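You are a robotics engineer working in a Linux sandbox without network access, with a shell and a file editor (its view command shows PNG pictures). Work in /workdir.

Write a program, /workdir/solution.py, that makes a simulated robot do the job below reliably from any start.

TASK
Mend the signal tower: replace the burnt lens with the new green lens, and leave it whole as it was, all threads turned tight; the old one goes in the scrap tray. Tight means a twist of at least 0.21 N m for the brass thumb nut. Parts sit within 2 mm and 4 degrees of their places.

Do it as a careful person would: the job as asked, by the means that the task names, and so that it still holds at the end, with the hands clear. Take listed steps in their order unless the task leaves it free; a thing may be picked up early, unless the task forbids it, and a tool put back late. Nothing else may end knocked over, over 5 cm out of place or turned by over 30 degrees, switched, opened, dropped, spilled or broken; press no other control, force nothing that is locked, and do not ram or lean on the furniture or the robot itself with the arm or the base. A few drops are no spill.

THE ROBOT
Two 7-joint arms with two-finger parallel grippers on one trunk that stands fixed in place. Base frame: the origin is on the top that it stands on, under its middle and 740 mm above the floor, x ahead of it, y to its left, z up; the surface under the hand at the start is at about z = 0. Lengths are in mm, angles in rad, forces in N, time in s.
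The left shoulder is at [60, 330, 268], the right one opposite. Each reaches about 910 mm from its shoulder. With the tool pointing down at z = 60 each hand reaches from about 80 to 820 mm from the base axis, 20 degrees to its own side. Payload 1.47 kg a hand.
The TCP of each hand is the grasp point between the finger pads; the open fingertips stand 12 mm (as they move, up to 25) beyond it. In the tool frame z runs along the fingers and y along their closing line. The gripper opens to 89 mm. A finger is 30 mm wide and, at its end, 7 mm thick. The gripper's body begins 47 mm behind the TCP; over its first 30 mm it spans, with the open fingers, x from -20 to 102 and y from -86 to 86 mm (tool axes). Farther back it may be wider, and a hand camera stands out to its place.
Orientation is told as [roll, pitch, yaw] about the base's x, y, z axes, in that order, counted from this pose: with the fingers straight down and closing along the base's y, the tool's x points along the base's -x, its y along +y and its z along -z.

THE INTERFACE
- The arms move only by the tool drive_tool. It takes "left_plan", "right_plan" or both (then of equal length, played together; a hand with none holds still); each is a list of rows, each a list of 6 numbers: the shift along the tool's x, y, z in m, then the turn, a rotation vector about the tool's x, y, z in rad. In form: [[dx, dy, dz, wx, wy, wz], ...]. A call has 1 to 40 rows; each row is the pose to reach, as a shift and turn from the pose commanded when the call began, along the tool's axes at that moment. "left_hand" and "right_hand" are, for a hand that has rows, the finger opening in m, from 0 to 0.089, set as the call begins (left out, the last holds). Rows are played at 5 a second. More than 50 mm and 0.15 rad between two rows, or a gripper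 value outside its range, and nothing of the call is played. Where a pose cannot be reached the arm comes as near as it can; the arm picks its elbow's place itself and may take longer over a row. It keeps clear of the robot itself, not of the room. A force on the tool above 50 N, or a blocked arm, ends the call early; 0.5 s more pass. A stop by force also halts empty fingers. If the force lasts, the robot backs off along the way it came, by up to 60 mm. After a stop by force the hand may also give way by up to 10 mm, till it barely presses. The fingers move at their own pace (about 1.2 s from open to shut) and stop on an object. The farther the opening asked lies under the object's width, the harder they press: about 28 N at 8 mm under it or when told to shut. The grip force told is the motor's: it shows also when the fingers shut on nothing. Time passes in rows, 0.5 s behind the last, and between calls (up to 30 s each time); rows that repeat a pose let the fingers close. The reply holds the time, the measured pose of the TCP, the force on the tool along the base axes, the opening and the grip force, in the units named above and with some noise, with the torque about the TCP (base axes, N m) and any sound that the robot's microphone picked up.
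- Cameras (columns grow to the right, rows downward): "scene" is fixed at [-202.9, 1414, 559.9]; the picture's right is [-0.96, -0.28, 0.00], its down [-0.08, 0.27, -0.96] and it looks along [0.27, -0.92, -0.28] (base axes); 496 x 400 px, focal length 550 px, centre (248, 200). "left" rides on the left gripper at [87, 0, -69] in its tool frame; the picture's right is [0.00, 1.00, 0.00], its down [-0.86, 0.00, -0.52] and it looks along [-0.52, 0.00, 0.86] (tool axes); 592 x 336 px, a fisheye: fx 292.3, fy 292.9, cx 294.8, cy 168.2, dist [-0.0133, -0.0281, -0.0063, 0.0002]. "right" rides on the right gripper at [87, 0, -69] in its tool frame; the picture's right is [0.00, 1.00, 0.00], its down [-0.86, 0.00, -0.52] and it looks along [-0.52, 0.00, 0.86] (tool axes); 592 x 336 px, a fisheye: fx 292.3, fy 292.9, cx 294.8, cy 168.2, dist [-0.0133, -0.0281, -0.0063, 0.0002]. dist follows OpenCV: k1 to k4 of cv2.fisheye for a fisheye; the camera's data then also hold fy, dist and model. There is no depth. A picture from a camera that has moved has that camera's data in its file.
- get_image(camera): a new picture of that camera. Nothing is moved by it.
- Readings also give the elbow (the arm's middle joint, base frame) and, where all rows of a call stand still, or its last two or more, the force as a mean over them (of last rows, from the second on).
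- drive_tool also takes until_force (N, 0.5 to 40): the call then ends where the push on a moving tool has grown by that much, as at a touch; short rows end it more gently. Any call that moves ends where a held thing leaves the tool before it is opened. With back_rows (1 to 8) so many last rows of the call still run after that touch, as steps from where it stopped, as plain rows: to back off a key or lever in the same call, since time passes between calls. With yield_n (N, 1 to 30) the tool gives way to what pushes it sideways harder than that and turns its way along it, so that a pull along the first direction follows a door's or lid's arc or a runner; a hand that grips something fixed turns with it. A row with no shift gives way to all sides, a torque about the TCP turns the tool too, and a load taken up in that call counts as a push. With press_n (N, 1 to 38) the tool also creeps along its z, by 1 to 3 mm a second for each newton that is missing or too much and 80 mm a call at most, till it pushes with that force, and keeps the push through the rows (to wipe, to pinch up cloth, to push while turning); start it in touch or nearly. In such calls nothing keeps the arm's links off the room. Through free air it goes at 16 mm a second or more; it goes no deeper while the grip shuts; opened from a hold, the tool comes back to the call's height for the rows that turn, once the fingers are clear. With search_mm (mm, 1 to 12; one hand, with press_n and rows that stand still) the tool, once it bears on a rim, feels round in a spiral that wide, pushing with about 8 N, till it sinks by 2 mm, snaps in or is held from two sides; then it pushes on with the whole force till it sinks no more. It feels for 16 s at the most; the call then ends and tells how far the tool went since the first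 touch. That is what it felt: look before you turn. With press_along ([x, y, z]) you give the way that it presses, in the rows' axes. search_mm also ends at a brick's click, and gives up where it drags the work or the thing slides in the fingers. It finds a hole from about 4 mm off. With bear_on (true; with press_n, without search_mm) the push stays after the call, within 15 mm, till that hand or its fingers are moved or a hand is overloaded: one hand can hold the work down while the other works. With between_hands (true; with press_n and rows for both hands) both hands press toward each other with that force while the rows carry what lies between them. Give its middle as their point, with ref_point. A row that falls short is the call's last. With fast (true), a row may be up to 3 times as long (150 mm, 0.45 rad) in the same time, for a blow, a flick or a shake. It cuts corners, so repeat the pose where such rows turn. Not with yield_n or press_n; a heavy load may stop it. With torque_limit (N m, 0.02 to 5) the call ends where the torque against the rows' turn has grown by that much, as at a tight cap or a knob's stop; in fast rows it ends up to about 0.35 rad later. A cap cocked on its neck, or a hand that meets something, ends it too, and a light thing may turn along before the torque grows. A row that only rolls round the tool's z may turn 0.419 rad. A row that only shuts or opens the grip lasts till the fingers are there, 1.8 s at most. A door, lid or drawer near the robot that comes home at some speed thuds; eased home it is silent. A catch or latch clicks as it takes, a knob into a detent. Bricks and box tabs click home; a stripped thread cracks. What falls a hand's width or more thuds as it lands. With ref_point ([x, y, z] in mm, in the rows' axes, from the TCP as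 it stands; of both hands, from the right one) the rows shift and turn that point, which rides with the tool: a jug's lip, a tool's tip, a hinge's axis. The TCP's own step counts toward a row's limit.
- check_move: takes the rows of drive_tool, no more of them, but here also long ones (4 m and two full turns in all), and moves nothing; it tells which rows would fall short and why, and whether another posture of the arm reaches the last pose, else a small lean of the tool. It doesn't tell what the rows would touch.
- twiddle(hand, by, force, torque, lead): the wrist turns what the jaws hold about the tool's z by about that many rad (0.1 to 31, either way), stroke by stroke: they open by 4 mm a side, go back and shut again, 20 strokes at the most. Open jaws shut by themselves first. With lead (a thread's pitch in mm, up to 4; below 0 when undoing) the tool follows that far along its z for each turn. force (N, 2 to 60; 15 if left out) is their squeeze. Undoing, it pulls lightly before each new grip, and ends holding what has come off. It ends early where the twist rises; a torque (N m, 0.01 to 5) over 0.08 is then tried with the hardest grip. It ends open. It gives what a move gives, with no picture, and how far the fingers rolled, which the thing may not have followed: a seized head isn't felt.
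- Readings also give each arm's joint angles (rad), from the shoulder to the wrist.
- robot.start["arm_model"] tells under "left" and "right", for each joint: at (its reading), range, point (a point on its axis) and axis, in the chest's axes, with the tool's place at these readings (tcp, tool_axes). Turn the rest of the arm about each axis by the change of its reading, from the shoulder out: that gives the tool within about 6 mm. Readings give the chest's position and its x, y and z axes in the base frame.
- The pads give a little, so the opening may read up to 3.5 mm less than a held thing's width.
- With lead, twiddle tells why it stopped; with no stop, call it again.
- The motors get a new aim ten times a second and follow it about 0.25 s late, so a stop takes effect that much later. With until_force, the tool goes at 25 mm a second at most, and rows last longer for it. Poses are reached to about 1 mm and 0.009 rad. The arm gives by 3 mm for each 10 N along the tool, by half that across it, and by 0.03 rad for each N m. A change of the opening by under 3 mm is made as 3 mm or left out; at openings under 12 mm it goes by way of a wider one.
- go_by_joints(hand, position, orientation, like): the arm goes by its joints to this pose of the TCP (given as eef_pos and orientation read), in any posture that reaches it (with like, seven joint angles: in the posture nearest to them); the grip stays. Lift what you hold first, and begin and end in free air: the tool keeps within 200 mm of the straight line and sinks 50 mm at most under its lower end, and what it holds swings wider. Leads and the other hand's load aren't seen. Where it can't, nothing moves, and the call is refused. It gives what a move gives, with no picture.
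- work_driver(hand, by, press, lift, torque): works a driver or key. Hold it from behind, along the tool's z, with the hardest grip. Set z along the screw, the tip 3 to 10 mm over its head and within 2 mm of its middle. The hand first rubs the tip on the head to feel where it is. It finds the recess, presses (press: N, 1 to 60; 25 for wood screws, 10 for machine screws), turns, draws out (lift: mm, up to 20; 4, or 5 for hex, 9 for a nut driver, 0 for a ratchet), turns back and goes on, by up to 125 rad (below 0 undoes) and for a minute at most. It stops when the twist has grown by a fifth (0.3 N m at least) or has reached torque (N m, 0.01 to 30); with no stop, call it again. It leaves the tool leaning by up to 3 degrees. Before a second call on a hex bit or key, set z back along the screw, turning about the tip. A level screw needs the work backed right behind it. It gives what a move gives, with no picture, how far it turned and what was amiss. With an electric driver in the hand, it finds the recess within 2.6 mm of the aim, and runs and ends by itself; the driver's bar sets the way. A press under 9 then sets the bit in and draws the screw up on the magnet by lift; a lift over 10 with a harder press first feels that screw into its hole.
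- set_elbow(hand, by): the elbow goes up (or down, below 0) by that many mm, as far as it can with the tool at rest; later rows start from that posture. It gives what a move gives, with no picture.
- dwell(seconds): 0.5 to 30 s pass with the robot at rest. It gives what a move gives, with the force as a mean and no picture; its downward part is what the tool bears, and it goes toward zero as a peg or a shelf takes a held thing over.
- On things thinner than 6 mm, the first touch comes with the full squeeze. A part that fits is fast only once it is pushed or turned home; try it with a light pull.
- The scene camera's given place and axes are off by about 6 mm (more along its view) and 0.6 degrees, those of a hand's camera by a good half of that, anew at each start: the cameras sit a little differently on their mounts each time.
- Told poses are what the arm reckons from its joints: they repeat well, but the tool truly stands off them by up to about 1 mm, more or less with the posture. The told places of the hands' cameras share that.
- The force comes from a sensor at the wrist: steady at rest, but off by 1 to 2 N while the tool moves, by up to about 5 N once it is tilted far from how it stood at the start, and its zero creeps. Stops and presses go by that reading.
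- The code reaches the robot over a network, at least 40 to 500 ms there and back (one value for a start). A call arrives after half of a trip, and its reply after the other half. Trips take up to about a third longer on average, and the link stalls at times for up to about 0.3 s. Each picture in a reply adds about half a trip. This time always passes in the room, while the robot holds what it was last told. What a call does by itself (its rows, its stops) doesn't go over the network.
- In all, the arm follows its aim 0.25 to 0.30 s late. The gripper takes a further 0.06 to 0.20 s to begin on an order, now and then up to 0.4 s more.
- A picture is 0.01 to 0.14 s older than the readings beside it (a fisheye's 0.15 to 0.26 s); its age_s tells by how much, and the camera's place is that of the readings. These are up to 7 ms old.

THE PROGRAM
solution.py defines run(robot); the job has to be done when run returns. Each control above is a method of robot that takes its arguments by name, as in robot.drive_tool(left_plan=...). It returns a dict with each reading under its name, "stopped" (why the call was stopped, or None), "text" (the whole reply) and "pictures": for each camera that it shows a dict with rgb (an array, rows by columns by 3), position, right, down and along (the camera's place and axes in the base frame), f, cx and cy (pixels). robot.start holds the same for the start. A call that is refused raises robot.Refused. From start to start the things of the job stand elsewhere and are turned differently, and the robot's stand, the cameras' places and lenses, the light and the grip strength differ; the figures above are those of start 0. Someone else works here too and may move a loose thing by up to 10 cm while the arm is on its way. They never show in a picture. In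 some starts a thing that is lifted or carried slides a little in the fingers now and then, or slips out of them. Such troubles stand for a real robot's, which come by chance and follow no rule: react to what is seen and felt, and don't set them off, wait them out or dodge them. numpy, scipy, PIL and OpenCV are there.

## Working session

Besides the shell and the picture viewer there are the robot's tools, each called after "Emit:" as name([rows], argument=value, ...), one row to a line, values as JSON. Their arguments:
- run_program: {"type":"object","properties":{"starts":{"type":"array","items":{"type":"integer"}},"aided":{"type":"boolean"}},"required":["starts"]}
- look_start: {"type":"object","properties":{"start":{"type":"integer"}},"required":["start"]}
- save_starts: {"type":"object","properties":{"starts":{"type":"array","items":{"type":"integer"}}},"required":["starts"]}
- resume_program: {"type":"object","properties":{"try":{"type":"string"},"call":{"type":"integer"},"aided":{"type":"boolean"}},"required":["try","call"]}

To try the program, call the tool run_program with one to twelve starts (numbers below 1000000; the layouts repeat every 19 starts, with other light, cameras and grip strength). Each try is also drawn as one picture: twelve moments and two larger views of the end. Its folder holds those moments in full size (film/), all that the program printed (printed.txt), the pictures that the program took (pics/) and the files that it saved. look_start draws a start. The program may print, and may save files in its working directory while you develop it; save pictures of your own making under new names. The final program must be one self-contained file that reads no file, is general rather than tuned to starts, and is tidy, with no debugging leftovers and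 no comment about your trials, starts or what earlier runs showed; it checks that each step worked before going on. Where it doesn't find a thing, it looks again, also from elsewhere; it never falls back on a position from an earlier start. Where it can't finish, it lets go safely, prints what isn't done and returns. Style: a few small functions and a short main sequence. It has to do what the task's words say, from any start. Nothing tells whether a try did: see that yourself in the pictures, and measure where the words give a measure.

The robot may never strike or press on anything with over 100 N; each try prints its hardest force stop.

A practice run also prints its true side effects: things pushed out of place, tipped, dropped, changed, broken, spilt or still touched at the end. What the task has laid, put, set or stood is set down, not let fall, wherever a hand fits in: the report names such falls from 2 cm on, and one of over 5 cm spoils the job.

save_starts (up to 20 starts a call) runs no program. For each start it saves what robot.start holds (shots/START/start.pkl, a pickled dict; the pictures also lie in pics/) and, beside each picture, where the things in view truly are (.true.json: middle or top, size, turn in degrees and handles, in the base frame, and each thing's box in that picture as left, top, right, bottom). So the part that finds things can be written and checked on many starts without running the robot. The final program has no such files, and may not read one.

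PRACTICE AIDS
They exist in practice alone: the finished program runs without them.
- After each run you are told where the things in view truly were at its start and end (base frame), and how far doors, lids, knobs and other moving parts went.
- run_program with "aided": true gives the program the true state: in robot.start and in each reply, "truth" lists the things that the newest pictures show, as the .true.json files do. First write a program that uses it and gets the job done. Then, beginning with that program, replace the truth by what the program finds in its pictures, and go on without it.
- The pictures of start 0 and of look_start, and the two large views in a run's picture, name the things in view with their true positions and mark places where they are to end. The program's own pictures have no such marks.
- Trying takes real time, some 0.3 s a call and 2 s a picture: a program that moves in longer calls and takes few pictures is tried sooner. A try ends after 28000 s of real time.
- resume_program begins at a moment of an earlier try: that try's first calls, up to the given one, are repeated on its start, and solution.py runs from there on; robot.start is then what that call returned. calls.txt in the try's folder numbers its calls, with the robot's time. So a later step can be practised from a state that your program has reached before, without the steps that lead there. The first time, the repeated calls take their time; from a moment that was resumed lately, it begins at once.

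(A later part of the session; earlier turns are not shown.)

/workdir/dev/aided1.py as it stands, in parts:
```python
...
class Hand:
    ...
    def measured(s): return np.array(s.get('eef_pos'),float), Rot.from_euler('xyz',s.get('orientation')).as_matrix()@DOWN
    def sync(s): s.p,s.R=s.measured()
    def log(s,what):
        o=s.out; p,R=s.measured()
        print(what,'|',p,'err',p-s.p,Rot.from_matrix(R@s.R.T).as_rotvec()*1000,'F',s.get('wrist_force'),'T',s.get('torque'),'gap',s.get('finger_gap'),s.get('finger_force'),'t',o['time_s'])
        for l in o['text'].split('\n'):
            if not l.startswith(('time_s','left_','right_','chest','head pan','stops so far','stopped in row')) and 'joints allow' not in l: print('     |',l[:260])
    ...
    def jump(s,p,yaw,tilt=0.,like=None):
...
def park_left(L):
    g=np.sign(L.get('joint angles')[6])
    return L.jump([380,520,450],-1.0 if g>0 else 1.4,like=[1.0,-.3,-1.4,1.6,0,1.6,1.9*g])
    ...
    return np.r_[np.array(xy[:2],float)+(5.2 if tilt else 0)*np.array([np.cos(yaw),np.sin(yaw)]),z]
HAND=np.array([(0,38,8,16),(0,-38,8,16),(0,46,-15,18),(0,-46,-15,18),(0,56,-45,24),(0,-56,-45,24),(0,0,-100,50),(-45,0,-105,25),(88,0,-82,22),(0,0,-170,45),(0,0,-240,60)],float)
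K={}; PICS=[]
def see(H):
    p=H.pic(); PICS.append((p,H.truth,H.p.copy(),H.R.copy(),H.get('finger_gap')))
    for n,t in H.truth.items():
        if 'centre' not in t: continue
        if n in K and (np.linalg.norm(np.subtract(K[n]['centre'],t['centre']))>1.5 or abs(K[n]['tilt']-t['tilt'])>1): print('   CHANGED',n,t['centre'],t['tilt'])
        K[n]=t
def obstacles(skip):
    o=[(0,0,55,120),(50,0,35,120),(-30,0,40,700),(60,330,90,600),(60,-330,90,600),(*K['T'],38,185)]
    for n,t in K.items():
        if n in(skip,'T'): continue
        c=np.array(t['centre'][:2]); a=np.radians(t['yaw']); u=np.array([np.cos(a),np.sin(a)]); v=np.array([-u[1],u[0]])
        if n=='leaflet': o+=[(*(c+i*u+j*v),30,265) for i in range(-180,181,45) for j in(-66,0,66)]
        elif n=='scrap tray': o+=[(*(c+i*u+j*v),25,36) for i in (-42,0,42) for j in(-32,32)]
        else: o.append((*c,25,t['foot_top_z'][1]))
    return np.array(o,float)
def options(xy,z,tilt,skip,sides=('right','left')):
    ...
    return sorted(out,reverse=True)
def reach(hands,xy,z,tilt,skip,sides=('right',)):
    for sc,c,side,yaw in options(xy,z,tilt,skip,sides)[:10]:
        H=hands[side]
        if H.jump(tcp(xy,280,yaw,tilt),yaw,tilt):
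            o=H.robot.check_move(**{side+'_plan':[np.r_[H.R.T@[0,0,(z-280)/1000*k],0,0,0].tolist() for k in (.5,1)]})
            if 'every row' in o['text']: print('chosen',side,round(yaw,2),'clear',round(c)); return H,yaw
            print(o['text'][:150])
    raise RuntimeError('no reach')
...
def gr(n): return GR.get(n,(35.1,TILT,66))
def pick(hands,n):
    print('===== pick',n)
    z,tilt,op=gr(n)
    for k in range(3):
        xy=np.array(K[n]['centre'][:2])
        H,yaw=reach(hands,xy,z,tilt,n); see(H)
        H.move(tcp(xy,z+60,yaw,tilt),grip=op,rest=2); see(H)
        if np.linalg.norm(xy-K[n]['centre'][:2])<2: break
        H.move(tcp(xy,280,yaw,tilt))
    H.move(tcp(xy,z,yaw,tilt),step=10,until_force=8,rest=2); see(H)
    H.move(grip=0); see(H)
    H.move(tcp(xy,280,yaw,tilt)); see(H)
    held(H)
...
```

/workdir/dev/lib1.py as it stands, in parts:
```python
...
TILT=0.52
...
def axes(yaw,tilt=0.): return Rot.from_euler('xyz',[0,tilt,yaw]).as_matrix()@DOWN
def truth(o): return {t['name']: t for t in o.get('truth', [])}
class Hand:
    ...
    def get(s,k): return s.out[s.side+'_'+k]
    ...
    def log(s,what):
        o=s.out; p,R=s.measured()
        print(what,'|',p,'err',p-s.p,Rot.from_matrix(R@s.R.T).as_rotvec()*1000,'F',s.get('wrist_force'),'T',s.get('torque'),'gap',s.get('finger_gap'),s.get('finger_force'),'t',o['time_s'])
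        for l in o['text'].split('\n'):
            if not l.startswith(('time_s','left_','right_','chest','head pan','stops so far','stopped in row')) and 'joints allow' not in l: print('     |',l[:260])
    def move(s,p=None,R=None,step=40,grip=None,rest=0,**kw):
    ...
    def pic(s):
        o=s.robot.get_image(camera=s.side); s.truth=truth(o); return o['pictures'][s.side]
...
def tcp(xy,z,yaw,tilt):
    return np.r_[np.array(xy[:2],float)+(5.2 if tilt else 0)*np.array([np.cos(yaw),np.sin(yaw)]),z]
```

```bash
cd /workdir; f(){ sed -e 's/err .* F/F/' $1 | cut -c1-230; }; echo 44; f runs/016_start44/log.txt | grep -A4 twiddle | head -40; echo 43; f runs/016_start43/log.txt | tail -16; echo 42;  f runs/016_start42/log.txt | grep -B3 -A2 -E "passed its|CHANGED|REFUSED|leant"|head -40; for s in 38 39 40 42; do echo $s;  f runs/016_start$s/log.txt | grep -E "chosen|rolled|stopped: |went since|leant" | tr '\n' ';' | sed -e 's/     | //g' | cut -c1-900; echo; done
```

```text
44
twiddle [1.211, -0.367, -0.002, 2.505, -0.003, 0.995, -2.84] | [184.9  -0.1 195.7] F [-0.2, 0.3, 0.0] T [-0.05, -0.02, 0.0] gap 41.6 0.0 t 97.8
     | fingers rolled: -15.882
     | strokes: 6
   CHANGED brass thumb nut [185.0, 0.0, 176.0] 0
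twiddle [1.176, -0.377, 0.024, 2.505, 0.021, 0.998, -2.868] | [184.6  -0.7 198.3] F [-0.1, 0.2, -0.2] T [-0.03, 0.0, 0.01] gap 41.6 0.1 t 173.9
     | fingers rolled: -15.708
     | strokes: 6
   CHANGED brass thumb nut [185.0, 0.0, 178.0] 0
twiddle [1.14, -0.368, 0.061, 2.487, 0.031, 1.021, -2.709] | [185.3   0.1 201.2] F [-0.3, 0.2, 0.0] T [-0.03, -0.03, 0.0] gap 41.6 0.0 t 249.3
     | fingers rolled: -15.533
     | strokes: 6
twiddle [1.129, -0.363, 0.07, 2.475, 0.035, 1.033, -2.712] | [185.5   0.4 203. ] F [-0.5, 0.3, 0.0] T [-0.05, -0.06, 0.0] gap 41.6 0.1 t 319.6
     | fingers rolled: -12.584
     | strokes: 6
twiddle [0.49, -0.466, 0.653, 2.466, 0.321, 1.082, 0.92] | [185.2  -0.2 203.9] F [-0.2, 0.2, 0.4] T [-0.04, -0.02, 0.0] gap 41.6 0.1 t 392.7
     | fingers rolled: -5.568
     | strokes: 7
43
jump [0.632, -0.131, 0.033, 2.166, 0.557, 0.853, -1.227] | [409.   34.7 280. ] F [0.3, 0.4, -0.4] T [-0.07, 0.04, 0.03] gap 48.5 27.3 t 391.0
chosen right -1.57 clear 32
   CHANGED orange lens [408.0, 40.0, 265.0] 0
move | [410.8  35.1  51. ] F [0.3, 0.2, -0.8] T [-0.02, 0.03, 0.03] gap 48.5 27.4 t 395.0
   CHANGED orange lens [410.0, 40.0, 36.0] 0
move | [410.6  34.9  34.8] F [0.3, 0.3, 0.2] T [-0.02, 0.04, 0.02] gap 48.5 27.5 t 398.2
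move | [410.5  34.9  34.7] F [0.3, 0.0, -0.2] T [0.0, 0.04, 0.04] gap 65.5 0.0 t 399.9
   CHANGED orange lens [410.0, 40.0, 20.0] 0
move | [409.9  35.1 278.8] F [0.4, 0.2, 0.0] T [-0.04, 0.06, 0.05] gap 65.5 0.1 t 403.7
===== take burnt lens
jump [0.754, -0.497, 0.298, 2.429, 0.714, 1.147, -1.599] | [139.9  46.8 279.8] F [0.4, 0.2, -0.1] T [-0.03, 0.06, 0.04] gap 65.5 0.1 t 406.7
move | [139.   46.8 219.5] F [0.5, 0.2, -0.1] T [-0.03, 0.07, 0.04] gap 65.5 0.0 t 409.2
move | [138.7  45.9  75.5] F [0.5, 0.1, -0.1] T [-0.02, 0.08, 0.05] gap 65.5 0.0 t 417.0
move | [139.   46.2  75.6] F [-0.2, -0.2, 2.8] T [-0.04, 0.05, 0.01] gap 48.5 27.1 t 419.9
move | [138.8  45.8 177.4] F [0.6, -0.1, 0.0] T [0.0, 0.08, 0.04] gap 37.9 0.1 t 422.8
move | [138.9  46.3 178.2] F [1.0, 1.4, -0.3] T [0.03, 0.01, 0.05] gap 6.0 28.2 t 427.6
42
twiddle [0.611, 0.162, 0.744, 1.991, -0.136, 1.037, -2.632] | [184.9 150.2 195.1] F [-0.4, -0.1, -0.3] T [0.01, -0.08, 0.0] gap 41.6 0.1 t 103.5
     | fingers rolled: -15.882
     | strokes: 6
   CHANGED brass thumb nut [185.0, 150.0, 176.0] 0
twiddle [0.079, 0.482, 1.41, 1.967, -0.538, 1.148, -3.06] | [184.9 150.4 197.1] F [-0.1, -0.1, -0.6] T [0.03, -0.01, 0.0] gap 41.6 0.0 t 180.3
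     | fingers rolled: -16.406
     | strokes: 6
   CHANGED brass thumb nut [185.0, 150.0, 179.0] 0
twiddle [0.044, 0.559, 1.485, 1.957, -0.613, 1.201, -3.009] | [185.  149.1 203.3] F [-0.3, 0.0, -0.6] T [-0.01, -0.04, -0.01] gap 27.2 27.2 t 212.8
     | fingers rolled: -6.283
     | strokes: 3
     | stopped: it has come off its thread and is still held
   CHANGED brass thumb nut [185.0, 150.0, 185.0] 1
move | [184.2 150.4 279.6] F [-0.5, -0.2, -0.7] T [0.03, -0.1, -0.03] gap 27.2 26.7 t 215.3
   CHANGED brass thumb nut [185.0, 151.0, 261.0] 1
===== put brass thumb nut (410, -200)
jump [0.593, -0.365, -0.204, 2.248, -0.077, 1.25, -1.147] | [ 409.6 -200.1  279.8] F [-0.7, -0.3, -0.9] T [0.04, -0.1, 0.0] gap 27.2 27.1 t 219.5
chosen right -1.57 clear 55
   CHANGED brass thumb nut [410.0, -200.0, 262.0] 1
move | [ 410.2 -200.    41.6] F [-0.6, 0.2, -0.7] T [-0.04, -0.1, 0.0] gap 27.2 26.4 t 222.7
   CHANGED brass thumb nut [410.0, -200.0, 23.0] 1
move | [ 410.3 -200.    25.6] F [-0.7, -0.4, 0.6] T [0.02, 0.01, -0.01] gap 27.2 27.2 t 225.5
move | [ 410.3 -200.    25.5] F [-0.2, -0.2, -0.4] T [0.03, -0.02, 0.0] gap 40.3 0.2 t 226.8
   CHANGED brass thumb nut [410.0, -200.0, 8.0] 0
move | [ 409.6 -200.6  279.9] F [-0.6, -0.2, -0.4] T [0.03, -0.07, 0.01] gap 40.3 0.0 t 229.6
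===== take grey tower cover
--
move | [184.8 149.9 176.5] F [-1.0, -0.2, -0.1] T [0.02, -0.16, -0.01] gap 66.4 0.1 t 238.8
move | [184.8 150.  176.8] F [-0.7, -0.2, 0.0] T [0.02, -0.1, -0.01] gap 48.3 26.1 t 241.6
move | [185.1 149.9 219.5] F [-0.9, 0.3, -0.7] T [-0.04, -0.12, -0.01] gap 48.3 26.0 t 243.6
   CHANGED grey tower cover [185.0, 150.0, 201.0] 0
move | [185.2 149.4 279.3] F [-0.7, 0.0, -1.1] T [-0.01, -0.11, 0.0] gap 48.3 26.0 t 245.4
===== put grey tower cover (410, -120)
jump [0.653, -0.236, -0.103, 2.136, -0.026, 1.241, -1.009] | [ 409.8 -120.9  279.6] F [-0.3, -0.1, -0.3] T [0.03, -0.05, -0.01] gap 48.3 25.9 t 247.3
chosen right -1.57 clear 48
   CHANGED grey tower cover [410.0, -120.0, 260.0] 0
move | [ 410.5 -120.4   43.1] F [-0.8, -0.1, -0.9] T [0.02, -0.13, 0.01] gap 48.3 26.0 t 250.2
   CHANGED grey tower cover [410.0, -120.0, 24.0] 0
move | [ 410.5 -120.    28.3] F [-1.0, 0.0, 0.4] T [-0.02, -0.13, -0.01] gap 48.3 26.3 t 253.0
move | [ 410.5 -120.    28.3] F [-0.6, 0.0, -0.2] T [-0.01, -0.09, 0.01] gap 65.6 0.1 t 254.5
38
fingers rolled: -15.882;fingers rolled: -12.566;fingers rolled: -10.123;stopped: it has come off its thread and is still held;chosen right -1.37 clear 31;chosen right -0.98 clear 25;chosen right -1.96 clear 31;chosen right -1.57 clear 32;chosen right -1.18 clear 55;chosen right 2.55 clear -4;the right tool went since the first touch: [-7.1, 5.3, -79.8];chosen right -1.57 clear 32;chosen right -1.96 clear 30;chosen right -0.98 clear 25;chosen right -1.37 clear 31;fingers rolled: 19.373;fingers rolled: 15.708;fingers rolled: 10.455;stopped: the twist at the wrist rose to the torque asked for;

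39
fingers rolled: -15.882;fingers rolled: -13.265;fingers rolled: -12.566;stopped: it has come off its thread and is still held;chosen right -1.57 clear 35;chosen right -0.79 clear 19;chosen right -1.96 clear 32;chosen right -1.57 clear 32;chosen right -1.37 clear 44;chosen right -0.2 clear 38;chosen right -1.57 clear 32;chosen right -1.96 clear 32;chosen right -0.79 clear 19;chosen right -1.57 clear 35;fingers rolled: 19.373;fingers rolled: 15.708;fingers rolled: 8.098;stopped: the twist at the wrist rose to the torque asked for;

40
fingers rolled: -16.057;fingers rolled: -12.915;fingers rolled: -9.425;stopped: it has come off its thread and is still held;chosen right -1.57 clear 55;chosen right -1.57 clear 47;chosen right -1.57 clear 46;chosen right -1.57 clear 32;chosen right -0.98 clear 54;chosen right -0.98 clear 36;chosen right -1.57 clear 32;chosen right -2.36 clear 32;chosen right -1.57 clear 47;chosen right -1.57 clear 47;chosen right -1.57 clear 55;fingers rolled: 19.548;fingers rolled: 15.533;fingers rolled: 2.321;stopped: the twist at the wrist rose to the torque asked for;

42
fingers rolled: -15.882;fingers rolled: -16.406;fingers rolled: -6.283;stopped: it has come off its thread and is still held;chosen right -1.57 clear 55;chosen right -1.57 clear 48;chosen right -1.57 clear 46;chosen right -1.57 clear 32;chosen right -0.59 clear 25;chosen right -2.75 clear 13;the right tool went since the first touch: [-7.6, 1.1, -80.0];chosen right -1.57 clear 32;chosen right -1.57 clear 46;chosen right -1.57 clear 48;chosen right -0.59 clear 6;chosen right -1.57 clear 55;fingers rolled: 19.373;fingers rolled: 15.708;fingers rolled: 7.173;stopped: the twist at the wrist rose to the torque asked for;
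```

```bash
cd /workdir && f(){ sed -e 's/err .* F/F/' $1 | cut -c1-200; }; cat > dev/show.py <<'EOF'
import sys,re
f,a,n=sys.argv[1],sys.argv[2],int(sys.argv[3])
L=open(f).read().split('\n')
for i,l in enumerate(L):
    if re.search(a,l):
        for m in L[i:i+n]: print(re.sub(r'err .* F','F',m)[:210])
        print('...')
EOF
python3 dev/show.py runs/016_start38/log.txt "pick green" 24;  python3 dev/show.py runs/016_start42/log.txt "pick green" 24; grep -n "stops so far" -r runs/016_start42/*.txt | head -3; grep -n -i "stop" runs/016_start42/calls.txt runs/016_start43/calls.txt | head
```

```text
===== pick green lens
jump [1.693, 0.218, 0.063, 1.623, -0.302, 1.737, 2.56] | [ 56.  109.8 280. ] F [-1.2, 0.5, 1.8] T [0.01, -0.04, 0.03] gap 65.5 0.1 t 323.3
right hand would fall short: row 2 (row 2: the arm would meet the other arm; short by 112.0 mm and 0.0 rad; no clear posture reaches the last pose fro
jump [1.696, 0.159, 0.093, 1.712, -0.365, 1.662, 2.417] | [ 55.2 108.7 279.9] F [-1.0, 0.4, 1.6] T [0.01, -0.03, 0.01] gap 65.5 0.1 t 324.4
chosen right 2.55 clear -4
move | [ 56.  109.3  95. ] F [-1.2, 0.4, 1.5] T [-0.01, -0.06, 0.02] gap 65.5 0.1 t 326.7
move | [ 55.5 108.8  35.2] F [-1.0, 0.7, 1.5] T [-0.03, -0.04, 0.01] gap 65.5 0.1 t 330.3
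move | [ 55.4 108.8  35.4] F [-1.2, 0.6, 1.7] T [-0.01, -0.07, 0.02] gap 49.1 25.3 t 332.4
move | [ 55.9 108.2 279.4] F [-1.2, 0.6, 0.7] T [-0.04, -0.09, 0.01] gap 49.1 24.9 t 334.6
   CHANGED green lens [60.0, 106.0, 264.0] 0
===== fit green lens
REFUSED [188.62 146.27 280.  ] -0.8 0.52 it found no way there; nothing moved
move | [188.7 146.4 217.8] F [-1.4, 0.5, 1.0] T [-0.01, -0.08, 0.02] gap 49.1 25.4 t 336.9
   CHANGED green lens [193.0, 143.0, 202.0] 0
move | [188.5 146.9 209.9] F [-1.2, 0.1, 2.2] T [0.02, -0.03, 0.03] gap 49.1 25.7 t 339.0
move | [181.4 152.8 130.3] F [-1.5, 0.6, 1.1] T [0.0, -0.07, 0.01] gap 49.1 25.4 t 361.0
     | the right tool went since the first touch: [-7.1, 5.3, -79.8]
move | [181.6 152.6 119.6] F [-3.0, 1.9, 1.2] T [-0.08, -0.13, 0.01] gap 49.1 25.0 t 362.6
   CHANGED green lens [186.0, 150.0, 104.0] 1
move | [181.9 152.1 119.8] F [-3.3, 3.4, 1.1] T [-0.19, -0.19, -0.01] gap 66.3 0.1 t 364.2
   CHANGED green lens [185.0, 149.0, 60.0] 0
move | [189.7 145.8 280.4] F [-0.9, 0.4, 1.4] T [-0.01, -0.03, -0.01] gap 66.3 0.1 t 366.6
===== pick orange lens
jump [0.709, -0.133, -0.038, 2.168, 0.538, 0.841, -1.21] | [410.2  34.7 280.2] F [0.7, 0.1, -1.8] T [0.13, 0.09, 0.04] gap 66.3 0.1 t 371.2
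...
===== pick green lens
jump [2.302, -0.965, 0.051, 2.67, -0.442, 1.625, 1.955] | [  20.1 -133.   280.4] F [-0.4, 0.3, -0.1] T [-0.05, -0.06, -0.05] gap 65.6 0.0 t 357.7
chosen right -2.75 clear 13
move | [  20.4 -132.7   95.1] F [-0.3, 0.0, -0.5] T [0.0, -0.07, -0.01] gap 65.6 0.0 t 360.9
move | [  20.6 -132.5   35.2] F [-0.5, -0.1, -0.5] T [0.02, -0.11, -0.02] gap 65.6 0.0 t 365.1
move | [  20.6 -132.5   35.3] F [-0.5, 0.0, -0.2] T [0.0, -0.1, 0.0] gap 49.6 26.5 t 367.8
move | [  20.6 -132.8  280.2] F [0.0, -0.1, -0.8] T [0.0, -0.03, -0.01] gap 49.6 26.4 t 370.5
   CHANGED green lens [25.0, -131.0, 265.0] 0
===== fit green lens
REFUSED [188.62 146.27 280.  ] -0.8 0.52 it found no way there; nothing moved
move | [189.6 146.5 218.3] F [-0.5, 0.1, -0.6] T [-0.02, -0.07, -0.03] gap 49.6 26.5 t 374.9
   CHANGED green lens [194.0, 148.0, 203.0] 0
move | [188.7 147.  210. ] F [-0.8, -0.1, 0.5] T [-0.02, -0.06, -0.03] gap 49.6 26.1 t 377.8
move | [181.1 148.7 129.8] F [-0.6, 0.0, -0.1] T [-0.03, -0.05, -0.02] gap 49.6 26.1 t 395.1
     | the right tool went since the first touch: [-7.6, 1.1, -80.0]
move | [181.4 148.1 108.3] F [-1.7, 0.2, -0.9] T [-0.01, -0.1, -0.03] gap 49.6 26.9 t 397.2
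   CHANGED green lens [186.0, 150.0, 93.0] 1
move | [181.4 148.2 108.5] F [-0.6, 0.1, -0.3] T [-0.01, -0.09, -0.03] gap 65.9 0.0 t 399.2
   CHANGED green lens [185.0, 151.0, 60.0] 0
move | [188.3 146.2 280.7] F [0.0, -0.3, -0.5] T [0.03, -0.04, 0.01] gap 65.9 0.0 t 402.0
===== pick orange lens
jump [0.675, -0.133, -0.003, 2.169, 0.548, 0.84, -1.215] | [409.3  35.9 279.8] F [-0.3, -0.1, -0.5] T [0.04, -0.05, -0.02] gap 65.9 0.1 t 406.1
chosen right -1.57 clear 32
move | [408.8  36.1  94.7] F [0.2, -0.4, -0.1] T [0.03, 0.03, 0.01] gap 65.9 0.1 t 409.2
...
```

```bash
cd /workdir && cat runs/016_start42/printed.txt | head; for s in 42 43; do python3 - $s <<'EOF'
import sys,re,numpy as np
L=open(f'/workdir/runs/016_start{sys.argv[1]}/log.txt').read().split('\n')
for i,l in enumerate(L):
    m=re.search(r'err \[([^\]]*)\]',l)
    if m:
        e=np.array(m.group(1).split(),float)
        if np.linalg.norm(e[:2])>2.5 or abs(e[2])>10: print(sys.argv[1],i,l[:220])
EOF
done; head -5 runs/016_start42/log.txt | cut -c1-250;  head -5 runs/016_start43/log.txt | cut -c1-250; tail -4 runs/016_start43/log.txt
```

```text
42 126 move | [181.1 148.7 129.8] err [ -7.6   1.7 -80.2] [5.62 2.31 2.47] F [-0.6, 0.0, -0.1] T [-0.03, -0.05, -0.02] gap 49.6 26.1 t 395.1
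42 128 move | [181.4 148.1 108.3] err [-7.22  1.83 38.2 ] [ 3.17 -0.86  1.49] F [-1.7, 0.2, -0.9] T [-0.01, -0.1, -0.03] gap 49.6 26.9 t 397.2
43 103 move | [138.8  45.8 177.4] err [  0.18  -0.47 -42.6 ] [-0.22 -2.64  3.01] F [0.6, -0.1, 0.0] T [0.0, 0.08, 0.04] gap 37.9 0.1 t 422.8
43 104 move | [138.9  46.3 178.2] err [   0.1    0.5 -171.8] [-8.89 -3.76 -8.04] F [1.0, 1.4, -0.3] T [0.03, 0.01, 0.05] gap 6.0 28.2 t 427.6
jump [0.668, -0.494, -0.812, 1.665, -0.363, 1.815, 1.969] | [380.  519.8 449.5] err [ 0.  -0.2 -0.5] [ 0.  0. -2.] F [0.0, -1.1, 0.2] T [0.15, 0.0, -0.01] gap 88.8 0.0 t 2.6
jump [0.218, -0.611, 0.0, 2.171, 0.515, 1.656, -1.702] | [ 300.  -149.5  400.2] err [0.  0.5 0.2] [-1.86 -0.73  4.  ] F [-0.5, 0.2, -0.2] T [-0.01, -0.06, -0.04] gap 88.8 0.0 t 4.8
jump [1.016, -0.166, -0.105, 1.862, 0.457, 1.203, -1.147] | [289.9 110.1 400.2] err [-0.1  0.1  0.2] [-3.12  2.51  2.98] F [-0.1, 0.0, -0.2] T [0.01, -0.02, -0.03] gap 88.8 0.0 t 7.4
jump [1.107, -0.438, -0.082, 2.068, 0.487, 1.484, -1.546] | [149.3  29.5 399.6] err [-0.7 -0.5 -0.4] [ 4.71 -0.79  0.51] F [0.1, 0.2, -0.3] T [-0.04, 0.04, 0.02] gap 88.8 0.0 t 9.5
[(410, 40), (410, -40), (410, -120), (410, -200), (410, -280), (410, -360)]
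jump [1.014, -0.712, -0.883, 1.639, -0.571, 1.941, -1.703] | [379.9 519.2 449.8] err [-0.1 -0.8 -0.2] [-2.31 -1.63 -2.  ] F [0.2, 0.0, 0.0] T [0.0, 0.03, 0.0] gap 88.8 0.1 t 2.6
jump [0.22, -0.614, -0.003, 2.175, 0.513, 1.655, -1.698] | [ 300.1 -150.2  399.9] err [ 0.1 -0.2 -0.1] [ 0.  0. -1.] F [0.1, -0.2, 0.0] T [0.02, 0.01, 0.0] gap 88.8 0.1 t 4.8
jump [1.011, -0.164, -0.099, 1.862, 0.459, 1.204, -1.15] | [289.6 110.3 399.4] err [-0.4  0.3 -0.6] [-5.31  2.59  5.48] F [-0.2, -0.1, -0.1] T [0.01, -0.02, -0.01] gap 88.8 0.0 t 7.5
jump [1.101, -0.433, -0.079, 2.063, 0.489, 1.489, -1.546] | [150.   29.5 399.8] err [ 0.  -0.5 -0.2] [ 0.  0. -2.] F [-0.2, 0.2, 0.1] T [-0.03, -0.03, 0.0] gap 88.8 0.1 t 9.9
[(410, 40), (410, -40), (410, -120), (410, -200), (410, -280), (410, -360)]
move | [138.7  45.9  75.5] err [ 0.08 -0.37  0.4 ] [-1.21  1.25 -4.01] F [0.5, 0.1, -0.1] T [-0.02, 0.08, 0.05] gap 65.5 0.0 t 417.0
move | [139.   46.2  75.6] err [ 0.38 -0.07  0.5 ] [-1.21  1.25 -4.01] F [-0.2, -0.2, 2.8] T [-0.04, 0.05, 0.01] gap 48.5 27.1 t 419.9
move | [138.8  45.8 177.4] err [  0.18  -0.47 -42.6 ] [-0.22 -2.64  3.01] F [0.6, -0.1, 0.0] T [0.0, 0.08, 0.04] gap 37.9 0.1 t 422.8
move | [138.9  46.3 178.2] err [   0.1    0.5 -171.8] [-8.89 -3.76 -8.04] F [1.0, 1.4, -0.3] T [0.03, 0.01, 0.05] gap 6.0 28.2 t 427.6
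```

View /workdir/runs/016_start43/film.png

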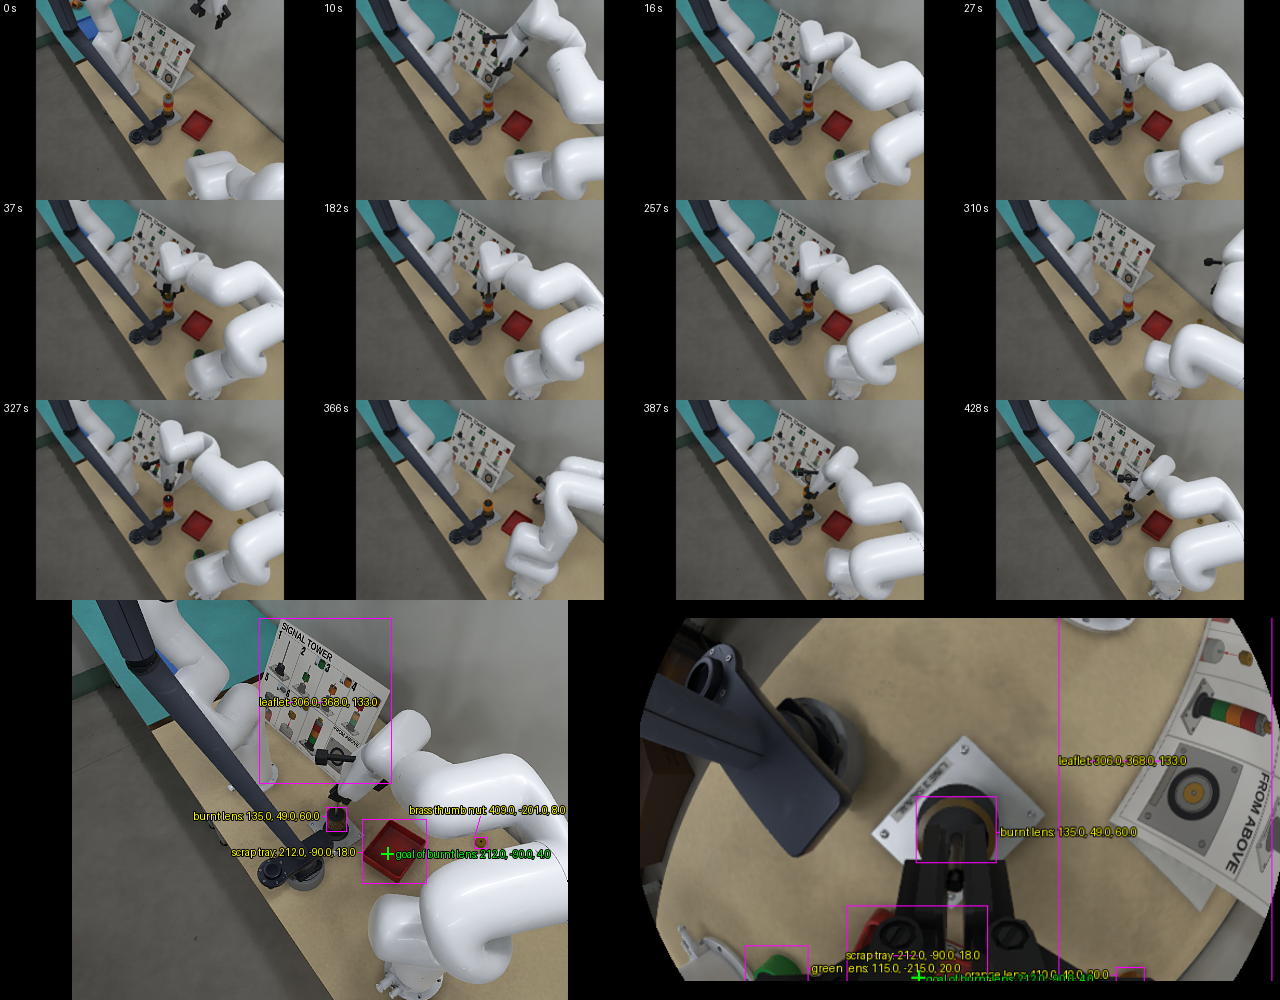

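```bash
cd /workdir && python3 - <<'EOF'
s=open('dev/lib1.py').read()
s=s.replace("""            if not l.startswith(('time_s','left_','right_','chest','head pan','stops so far','stopped in row')) and 'joints allow' not in l: print('     |',l[:260])""",
"""            if l.startswith('stops so far'):
                if l!=getattr(Hand,'stops',''): print('     |',l)
                Hand.stops=l
            elif not l.startswith(('time_s','left_','right_','chest','head pan')) and 'joints allow' not in l and 'by as much as was asked' not in l: print('     |',l[:260])""")
open('dev/lib1.py','w').write(s)
EOF
grep -n twiddle runs/016_start44/calls.txt; tail -12 runs/016_start43/calls.txt
cat dev/lib1.py > solution.py && cat >> solution.py <<'EOF'
def main(robot):
    H=Hand(robot,'right')
    def nut():
        H.pic(); t=H.truth.get('brass thumb nut'); print('   nut',t and (t['centre'],t['yaw'],t['tilt']))
    H.move([185,0,198.5]); H.move(grip=0); nut()
    for i in range(4):
        H.move(H.p+[0,0,2.5],step=1,until_force=12); nut()
EOF
```

```text
23:23 97.8 s twiddle
25:25 173.9 s twiddle
27:27 249.3 s twiddle
29:29 319.6 s twiddle
31:31 392.7 s twiddle
103 406.7 s go_by_joints
104 409.2 s drive_tool
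105 409.6 s get_image
106 417.0 s drive_tool
107 417.4 s get_image
108 419.9 s drive_tool
109 420.4 s get_image
110 422.8 s drive_tool
111 425.7 s dwell
112 426.1 s get_image
113 427.6 s drive_tool
114 428.0 s get_image
```

Emit:
resume_program(try="016_start44", call=27, aided=true)

```text
start 44: the program ran to its end; ended at 259 s after 11 calls; force stops 0; side effects: st nut is still touched; picture: runs/017_start44/film.png
truly, at the start (base frame, mm): green lens middle [177.0, -246.0, 20.0], turned 12.0 degrees; orange lens middle [185.0, 0.0, 96.0], turned -90.0 degrees; red lens middle [185.0, 0.0, 132.0], turned -90.0 degrees; grey tower cover middle [185.0, 0.0, 157.0], turned -90.0 degrees; brass thumb nut middle [185.0, 0.0, 173.0], turned -90.0 degrees; burnt lens middle [185.0, 0.0, 60.0], turned -90.0 degrees; scrap tray top [293.0, -157.0, 4.0], turned -101.0 degrees; scrap tray middle [293.0, -157.0, 18.0], turned -101.0 degrees
truly, at the end (base frame, mm): green lens middle [177.0, -246.0, 20.0], turned 12.0 degrees; orange lens middle [185.0, 0.0, 96.0], turned -90.0 degrees; red lens middle [185.0, 0.0, 132.0], turned -90.0 degrees; grey tower cover middle [185.0, 0.0, 157.0], turned -90.0 degrees; brass thumb nut middle [185.0, 0.0, 190.0], turned 96.0 degrees; burnt lens middle [185.0, 0.0, 60.0], turned -90.0 degrees; scrap tray top [293.0, -157.0, 4.0], turned -101.0 degrees; scrap tray middle [293.0, -157.0, 18.0], turned -101.0 degrees; leaflet middle [318.0, 322.0, 133.0], turned -107.0 degrees
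```

```bash
cd /workdir && python3 dev/show.py runs/017_start44/log.txt "^move.*grip_never" 1; sed -e 's/err .* F/F/' runs/017_start44/log.txt | cut -c1-220
cat dev/lib1.py > solution.py && cat >> solution.py <<'EOF'
def main(robot):
    H=Hand(robot,'right')
    T=np.array([135.,50])
    H.p=tcp(T,75.1,-0.8,TILT); H.R=axes(-0.8,TILT)
    H.move(tcp(T,220,-0.8,TILT),step=15); print(H.out['text'])
EOF
```

```text
move | [185.2   0.  198.6] F [-0.4, 0.2, 0.0] T [-0.04, -0.05, 0.0] gap 41.6 0.0 t 250.2
move | [185.1  -0.1 198.2] F [-0.4, 0.2, 0.0] T [-0.05, -0.03, 0.0] gap 27.3 25.2 t 251.7
   nut ([185.0, 0.0, 179.0], 96.0, 0)
move | [185.3   0.1 200.8] F [-0.5, 0.0, -0.5] T [-0.02, -0.06, 0.0] gap 27.3 24.8 t 253.4
   nut ([185.0, 0.0, 182.0], 96.0, 0)
move | [185.2  -0.  203.4] F [0.1, 0.3, -0.6] T [-0.05, 0.03, 0.0] gap 27.3 25.3 t 255.1
   nut ([185.0, 0.0, 184.0], 96.0, 0)
move | [185.2  -0.4 206.1] F [0.2, 0.3, -0.6] T [-0.04, 0.03, 0.0] gap 27.3 24.9 t 256.8
   nut ([185.0, 0.0, 187.0], 96.0, 0)
move | [185.4   0.3 209.1] F [-0.4, -0.1, -0.4] T [0.01, -0.06, 0.0] gap 27.3 24.9 t 258.4
   nut ([185.0, 0.0, 190.0], 96.0, 0)
```

Emit:
resume_program(try="016_start43", call=109, aided=true)

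```text
start 43: the program ran to its end; ended at 423 s after 1 calls; force stops 0; side effects: none; picture: runs/018_start43/film.png
truly, at the start (base frame, mm): green lens middle [115.0, -215.0, 20.0], turned 28.0 degrees; orange lens middle [135.0, 50.0, 96.0], turned -90.0 degrees; red lens middle [135.0, 50.0, 132.0], turned -90.0 degrees; grey tower cover middle [135.0, 50.0, 157.0], turned -90.0 degrees; brass thumb nut middle [135.0, 50.0, 173.0], turned -90.0 degrees; burnt lens middle [135.0, 50.0, 60.0], turned -90.0 degrees; scrap tray top [212.0, -90.0, 4.0], turned -164.0 degrees
truly, at the end (base frame, mm): green lens middle [115.0, -215.0, 20.0], turned 28.0 degrees; orange lens middle [410.0, 40.0, 20.0], turned -135.0 degrees; red lens middle [410.0, -40.0, 20.0], turned -134.0 degrees; grey tower cover middle [409.0, -119.0, 9.0], turned -134.0 degrees; brass thumb nut middle [409.0, -201.0, 8.0], turned -97.0 degrees; burnt lens middle [135.0, 50.0, 60.0], turned -89.0 degrees; scrap tray top [212.0, -90.0, 4.0], turned -164.0 degrees; scrap tray middle [212.0, -90.0, 18.0], turned -164.0 degrees; leaflet middle [306.0, 368.0, 133.0], turned -83.0 degrees
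```

```bash
cd /workdir && grep -v "^left_" runs/018_start43/log.txt | cut -c1-260
```

```text
move | [138.7  45.9 176.5] err [  0.08  -0.37 -43.5 ] [ 0.5  -1.94  3.01] F [-0.1, 0.0, -0.4] T [0.0, 0.03, 0.01] gap 37.9 0.0 t 422.8
     | stopped in row 8 (right hand): the held thing left the tool; the commanded pose is now the measured one
time_s: 422.8
right_eef_pos: [138.7, 45.9, 176.5]
right_orientation: [0.002, 0.519, -0.796]
right_wrist_force: [-0.1, 0.0, -0.4]
right_torque: [0.0, 0.03, 0.01]
right_finger_gap: 37.9
right_finger_force: 0.0
right_joint angles: [0.796, -0.351, 0.347, 2.608, 0.84, 0.859, -1.777]
right_elbow: [9.2, -355.9, 560.1]
right joints allow a turn about the tool's z of: [5.061, -1.396]
chest position: [0.1, -0.2, 268.1]
chest axes: [[1.0, 0.0, 0.0], [0.0, 1.0, 0.0], [0.0, 0.0, 1.0]]
stopped in row 8 (right hand): the held thing left the tool; the commanded pose is now the measured one
```

```bash
cd /workdir && cat dev/lib1.py > solution.py && cat >> solution.py <<'EOF'
def main(robot):
    H=Hand(robot,'right')
    T=np.array([135.,50])
    H.p=tcp(T,75.1,-0.8,TILT); H.R=axes(-0.8,TILT)
    for z in range(90,226,15):
        s=H.move(tcp(T,z,-0.8,TILT),step=5); H.pic(); t=H.truth.get('burnt lens'); print('    ',t and (t['centre'],t['tilt']))
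        if s: break
EOF
```

```text
(no output)
```

Emit:
resume_program(try="016_start43", call=109, aided=true)

```text
start 43: the program ran to its end; ended at 443 s after 20 calls; force stops 0; side effects: st burnt is still touched; picture: runs/019_start43/film.png
truly, at the start (base frame, mm): green lens middle [115.0, -215.0, 20.0], turned 28.0 degrees; orange lens middle [135.0, 50.0, 96.0], turned -90.0 degrees; red lens middle [135.0, 50.0, 132.0], turned -90.0 degrees; grey tower cover middle [135.0, 50.0, 157.0], turned -90.0 degrees; brass thumb nut middle [135.0, 50.0, 173.0], turned -90.0 degrees; burnt lens middle [135.0, 50.0, 60.0], turned -90.0 degrees; scrap tray top [212.0, -90.0, 4.0], turned -164.0 degrees
truly, at the end (base frame, mm): orange lens middle [410.0, 40.0, 20.0], turned -135.0 degrees; burnt lens middle [134.0, 50.0, 186.0], turned -91.0 degrees; scrap tray top [212.0, -90.0, 4.0], turned -164.0 degrees; scrap tray middle [212.0, -90.0, 18.0], turned -164.0 degrees; leaflet middle [306.0, 368.0, 133.0], turned -83.0 degrees
```

```bash
cd /workdir && sed -e 's/err .* F/F/' runs/019_start43/log.txt | cut -c1-200
```

```text
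move | [138.8  45.7  89.4] F [0.8, 0.1, -1.2] T [0.04, 0.09, 0.03] gap 48.5 28.1 t 422.1
     ([134.0, 49.0, 74.0], 0)
move | [138.9  46.  105.3] F [0.8, 0.1, -0.7] T [-0.02, 0.02, 0.0] gap 48.5 27.0 t 424.3
     ([134.0, 50.0, 90.0], 0)
move | [138.8  46.1 120.5] F [0.4, 0.0, -0.7] T [0.0, 0.07, 0.02] gap 48.5 27.3 t 426.5
     ([134.0, 50.0, 105.0], 0)
move | [138.4  46.3 135. ] F [1.2, 0.4, -0.9] T [-0.04, -0.01, 0.02] gap 48.5 23.4 t 428.6
     ([135.0, 50.0, 97.0], 2)
move | [138.7  46.  150.5] F [0.1, 0.1, -0.7] T [0.0, 0.05, 0.02] gap 48.5 27.6 t 430.8
     ([135.0, 50.0, 112.0], 2)
move | [138.4  46.2 165. ] F [1.3, 0.2, -0.6] T [-0.03, 0.05, 0.04] gap 48.5 27.5 t 433.0
     ([135.0, 50.0, 127.0], 2)
move | [138.5  46.3 180. ] F [0.4, 0.2, -0.7] T [-0.02, 0.03, 0.02] gap 48.5 27.2 t 435.2
     ([135.0, 50.0, 141.0], 2)
move | [138.4  46.3 194.8] F [0.2, 0.2, -0.5] T [-0.03, 0.04, 0.03] gap 48.5 26.8 t 437.4
     ([135.0, 50.0, 157.0], 2)
move | [138.3  46.2 209.8] F [0.0, 0.0, -0.7] T [-0.01, 0.02, 0.01] gap 48.5 27.5 t 439.6
     ([134.0, 50.0, 171.0], 2)
move | [138.4  46.6 225. ] F [0.2, -0.2, -0.6] T [0.02, 0.04, 0.01] gap 48.5 27.8 t 441.7
     ([134.0, 51.0, 186.0], 2)
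```

```bash
cd /workdir && python3 - <<'EOF'
s=open('dev/aided1.py').read()
body=s[s.index('HAND=np.array'):]
body=body.replace("""        if n in K and (np.linalg.norm(np.subtract(K[n]['centre'],t['centre']))>1.5 or abs(K[n]['tilt']-t['tilt'])>1): print('   CHANGED',n,t['centre'],t['tilt'])
""","""        if n==K.get('_held'):
            p,R=H.measured(); z,tilt,op=gr(n); hh=(t['size'][2]/2 if t['tilt']<20 else 20)
            d=np.array(t['centre'])-p+[0,0,z-hh]+(5.2*np.r_[R[:2,2]/-np.sin(tilt),0] if tilt else 0)
            if np.linalg.norm(d-K.get('_d',d))>1.6 or t['tilt']>1: print('   EVENT slide',n,d.round(1),'tilt',t['tilt'],'tcp',p)
            K['_d']=d
        elif n in K and n!=K.get('_last') and (np.linalg.norm(np.subtract(K[n]['centre'],t['centre']))>3 or abs(K[n]['tilt']-t['tilt'])>2): print('   EVENT moved',n,K[n]['centre'],t['centre'],t['tilt'],'tcp',H.p)
""")
body=body.replace("if n in(skip,'T'): continue","if n in(skip,'T') or n[0]=='_': continue")
a=body.index('def reach('); b=body.index('GR={')
body=body[:a]+'''def go(H,p,yaw,tilt):
    if H.jump(p,yaw,tilt): return True
    if H.out['stopped']: held(H); return False
    ok=H.jump([330,-100,300],-1.57,tilt)
    if H.out['stopped']: held(H)
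    ok=ok and H.jump(p,yaw,tilt)
    if H.out['stopped']: held(H)
    return ok
def reach(hands,xy,z,tilt,skip,sides=('right',)):
    for sc,c,side,yaw in options(xy,z,tilt,skip,sides)[:10]:
        H=hands[side]
        if go(H,tcp(xy,280,yaw,tilt),yaw,tilt):
            o=H.robot.check_move(**{side+'_plan':[np.r_[H.R.T@[0,0,(z-280)/1000*k],0,0,0].tolist() for k in (.5,1)]})
            if 'every row' in o['text']: print('chosen',side,round(yaw,2),'clear',round(c)); return H,yaw
            print(o['text'][:150])
    raise RuntimeError('no reach')
'''+body[b:]
a=body.index('def pick('); 
body=body[:a]+'''class Lost(Exception): pass
def hold(H,n):
    H.move(grip=0); K['_held']=K['_last']=n; K.pop('_d',None); see(H)
def let(H,op):
    H.move(grip=op); K['_held']=None; see(H)
def held(H):
    n=K.get('_held')
    if n and (H.out['stopped'] and 'left the tool' in H.out['stopped'] or H.get('finger_gap')<20):
        p=H.p.copy(); K['_held']=None
        H.move(grip=66); H.robot.dwell(seconds=2); see(H); H.move([H.p[0],H.p[1],300]); see(H)
        for q,y in (([300,-150,400],-1.2),([290,110,400],-1.2),([150,30,400],-0.6)):
            go(H,q,y,TILT); see(H)
        print('   EVENT lost',n,'tcp',p,'now',K[n]['centre'],K[n]['tilt'])
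        raise Lost()
def pick(hands,n):
    print('===== pick',n)
    z,tilt,op=gr(n)
    if K[n]['tilt']>10 or K[n]['centre'][2]>26: raise RuntimeError('not upright')
    for k in range(3):
        xy=np.array(K[n]['centre'][:2])
        H,yaw=reach(hands,xy,z,tilt,n); see(H)
        if np.linalg.norm(xy-K[n]['centre'][:2])>2: continue
        H.move(tcp(xy,z+60,yaw,tilt),grip=op,rest=2); see(H)
        if np.linalg.norm(xy-K[n]['centre'][:2])<2: break
        H.move(tcp(xy,280,yaw,tilt))
    H.move(tcp(xy,z,yaw,tilt),step=10,until_force=8,rest=2); see(H)
    hold(H,n)
    H.move(tcp(xy,280,yaw,tilt)); held(H); see(H)
def put(hands,n,xy,floor=0):
    print('===== put',n,xy)
    z,tilt,op=gr(n)
    H,yaw=reach(hands,xy,z+floor,tilt,n if not floor else 'scrap tray'); see(H)
    if floor: xy=K['scrap tray']['centre'][:2]
    H.move(tcp(xy,z+floor+35,yaw,tilt)); held(H); see(H)
    H.move(tcp(xy,z+floor-6,yaw,tilt),step=3,until_force=4); held(H)
    let(H,op)
    H.move(tcp(xy,280,yaw,tilt)); see(H)
YAW=-0.8
def take(H,n,z0):
    print('===== take',n)
    z,tilt,op=gr(n); T=K['T']
    go(H,tcp(T,280,YAW,tilt),YAW,tilt)
    H.move(tcp(T,220,YAW,tilt),grip=op,rest=2); see(H)
    H.move(tcp(T,z0+z,YAW,tilt),step=10,until_force=8,rest=2); see(H)
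    hold(H,n)
    H.move(tcp(T,220,YAW,tilt),step=15); held(H); see(H)
    H.move(tcp(T,280,YAW,tilt)); held(H); see(H)
def fit(H,n,z0):
    print('===== fit',n)
    z,tilt,op=gr(n); T=K['T']
    if not go(H,tcp(T,280,YAW,tilt),YAW,tilt): raise RuntimeError('no way')
    see(H); T=T-K['_d'][:2]*(np.linalg.norm(K['_d'][:2])>2); z-=K['_d'][2]
    H.move(tcp(T,175+z+8,YAW,tilt),rest=2); held(H); see(H)
    if n=='brass thumb nut':
        H.move(tcp(T,190,YAW,tilt),step=2,until_force=4); see(H); K['_held']=None; return
    if H.move(tcp(T,175+z-10,YAW,tilt),step=2,until_force=4):
        H.move(rest=3,press_n=8,search_mm=5,press_along=(H.R.T@[0,0,-1.]).tolist())
    H.move([*H.p[:2],z0+z-5],step=5,until_force=8); held(H); see(H)
    let(H,op)
    H.move(tcp(T,280,YAW,tilt),step=25); see(H)
def onrod(n): return np.linalg.norm(K[n]['centre'][:2]-K['T'])<4
def remove(hands,n,z0,s,floor=0,have=False):
    for k in range(3):
        try:
            if have: have=False
            elif onrod(n): take(hands['right'],n,z0)
            else: pick(hands,n)
            return put(hands,n,K['scrap tray']['centre'][:2] if floor else s,floor)
        except Lost: pass
def main(robot):
    try: job(robot); print('EVENT done')
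    except RuntimeError as e: print('EVENT gave up',e)
    finally: pickle.dump(PICS,open('pics.pkl','wb'))
def job(robot):
    L=Hand(robot,'left'); H=Hand(robot,'right'); hands={'left':L,'right':H}
    park_left(L)
    for p,y in (([300,-150,400],-1.2),([290,110,400],-1.2),([150,30,400],-0.6)):
        H.jump(p,y,TILT); see(H)
    T=K['T']=np.array(K['brass thumb nut']['centre'][:2])
    spots=[]
    O=obstacles(None)
    for x in (410,):
        for y in range(20,-400,-10):
            if (np.linalg.norm(O[:,:2]-[x,y],axis=1)-O[:,2]).min()>65 and all(abs(y-s[1])>=80 for s in spots): spots.append((x,y))
    n=K['_last']='brass thumb nut'
    for y in (-0.8,-2.4,-3.9):
        H.jump([*T,280],y); H.move([*T,225],grip=40,rest=2); see(H); H.move([*T,280])
    H.jump([*T,280],-2.4)
    H.move([*T,193],step=10,until_force=8,rest=2); see(H)
    for i in range(6):
        H.out=robot.twiddle(hand='right',by=-31,force=30,lead=-1.0); H.sync(); H.log('twiddle %s'%H.get('joint angles'))
        if 'come off' in H.out['text']: break
        H.move([*T,min(H.p[2],198.5)]); H.move(grip=0)
        if not H.move(H.p+[0,0,8],step=1,until_force=8): break
        H.move(grip=40)
    else: raise RuntimeError('nut')
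    hold(H,n)
    try: H.move([*T,280],step=15); held(H); see(H); have=True
    except Lost: have=False
    remove(hands,n,171.5,spots[3],have=have)
    for (n,z0),s in zip((('grey tower cover',148),('red lens',112),('orange lens',76)),spots[2::-1]):
        remove(hands,n,z0,s)
    remove(hands,'burnt lens',40,None,4)
    for n,z0 in (('green lens',40),('orange lens',76),('red lens',112),('grey tower cover',148),('brass thumb nut',166)):
        for k in range(3):
            try: pick(hands,n); fit(H,n,z0); break
            except Lost: pass
    for i in range(6):
        H.out=robot.twiddle(hand='right',by=31,force=30,torque=0.35,lead=1.0); H.sync(); H.log('twiddle %s'%H.get('joint angles')); see(H)
        if 'stopped: ' in H.out['text']: break
    H.move([*T,280]); see(H)
'''
open('dev/aided2_body.py','w').write(body)
open('solution.py','w').write(open('dev/lib1.py').read()+body)
EOF
python3 -c "import ast;ast.parse(open('/workdir/solution.py').read())"; df -h /workdir | tail -1; du -sh runs
```

```text
/dev/vda        252G  2.0G   80G   3% /
599M	runs
```

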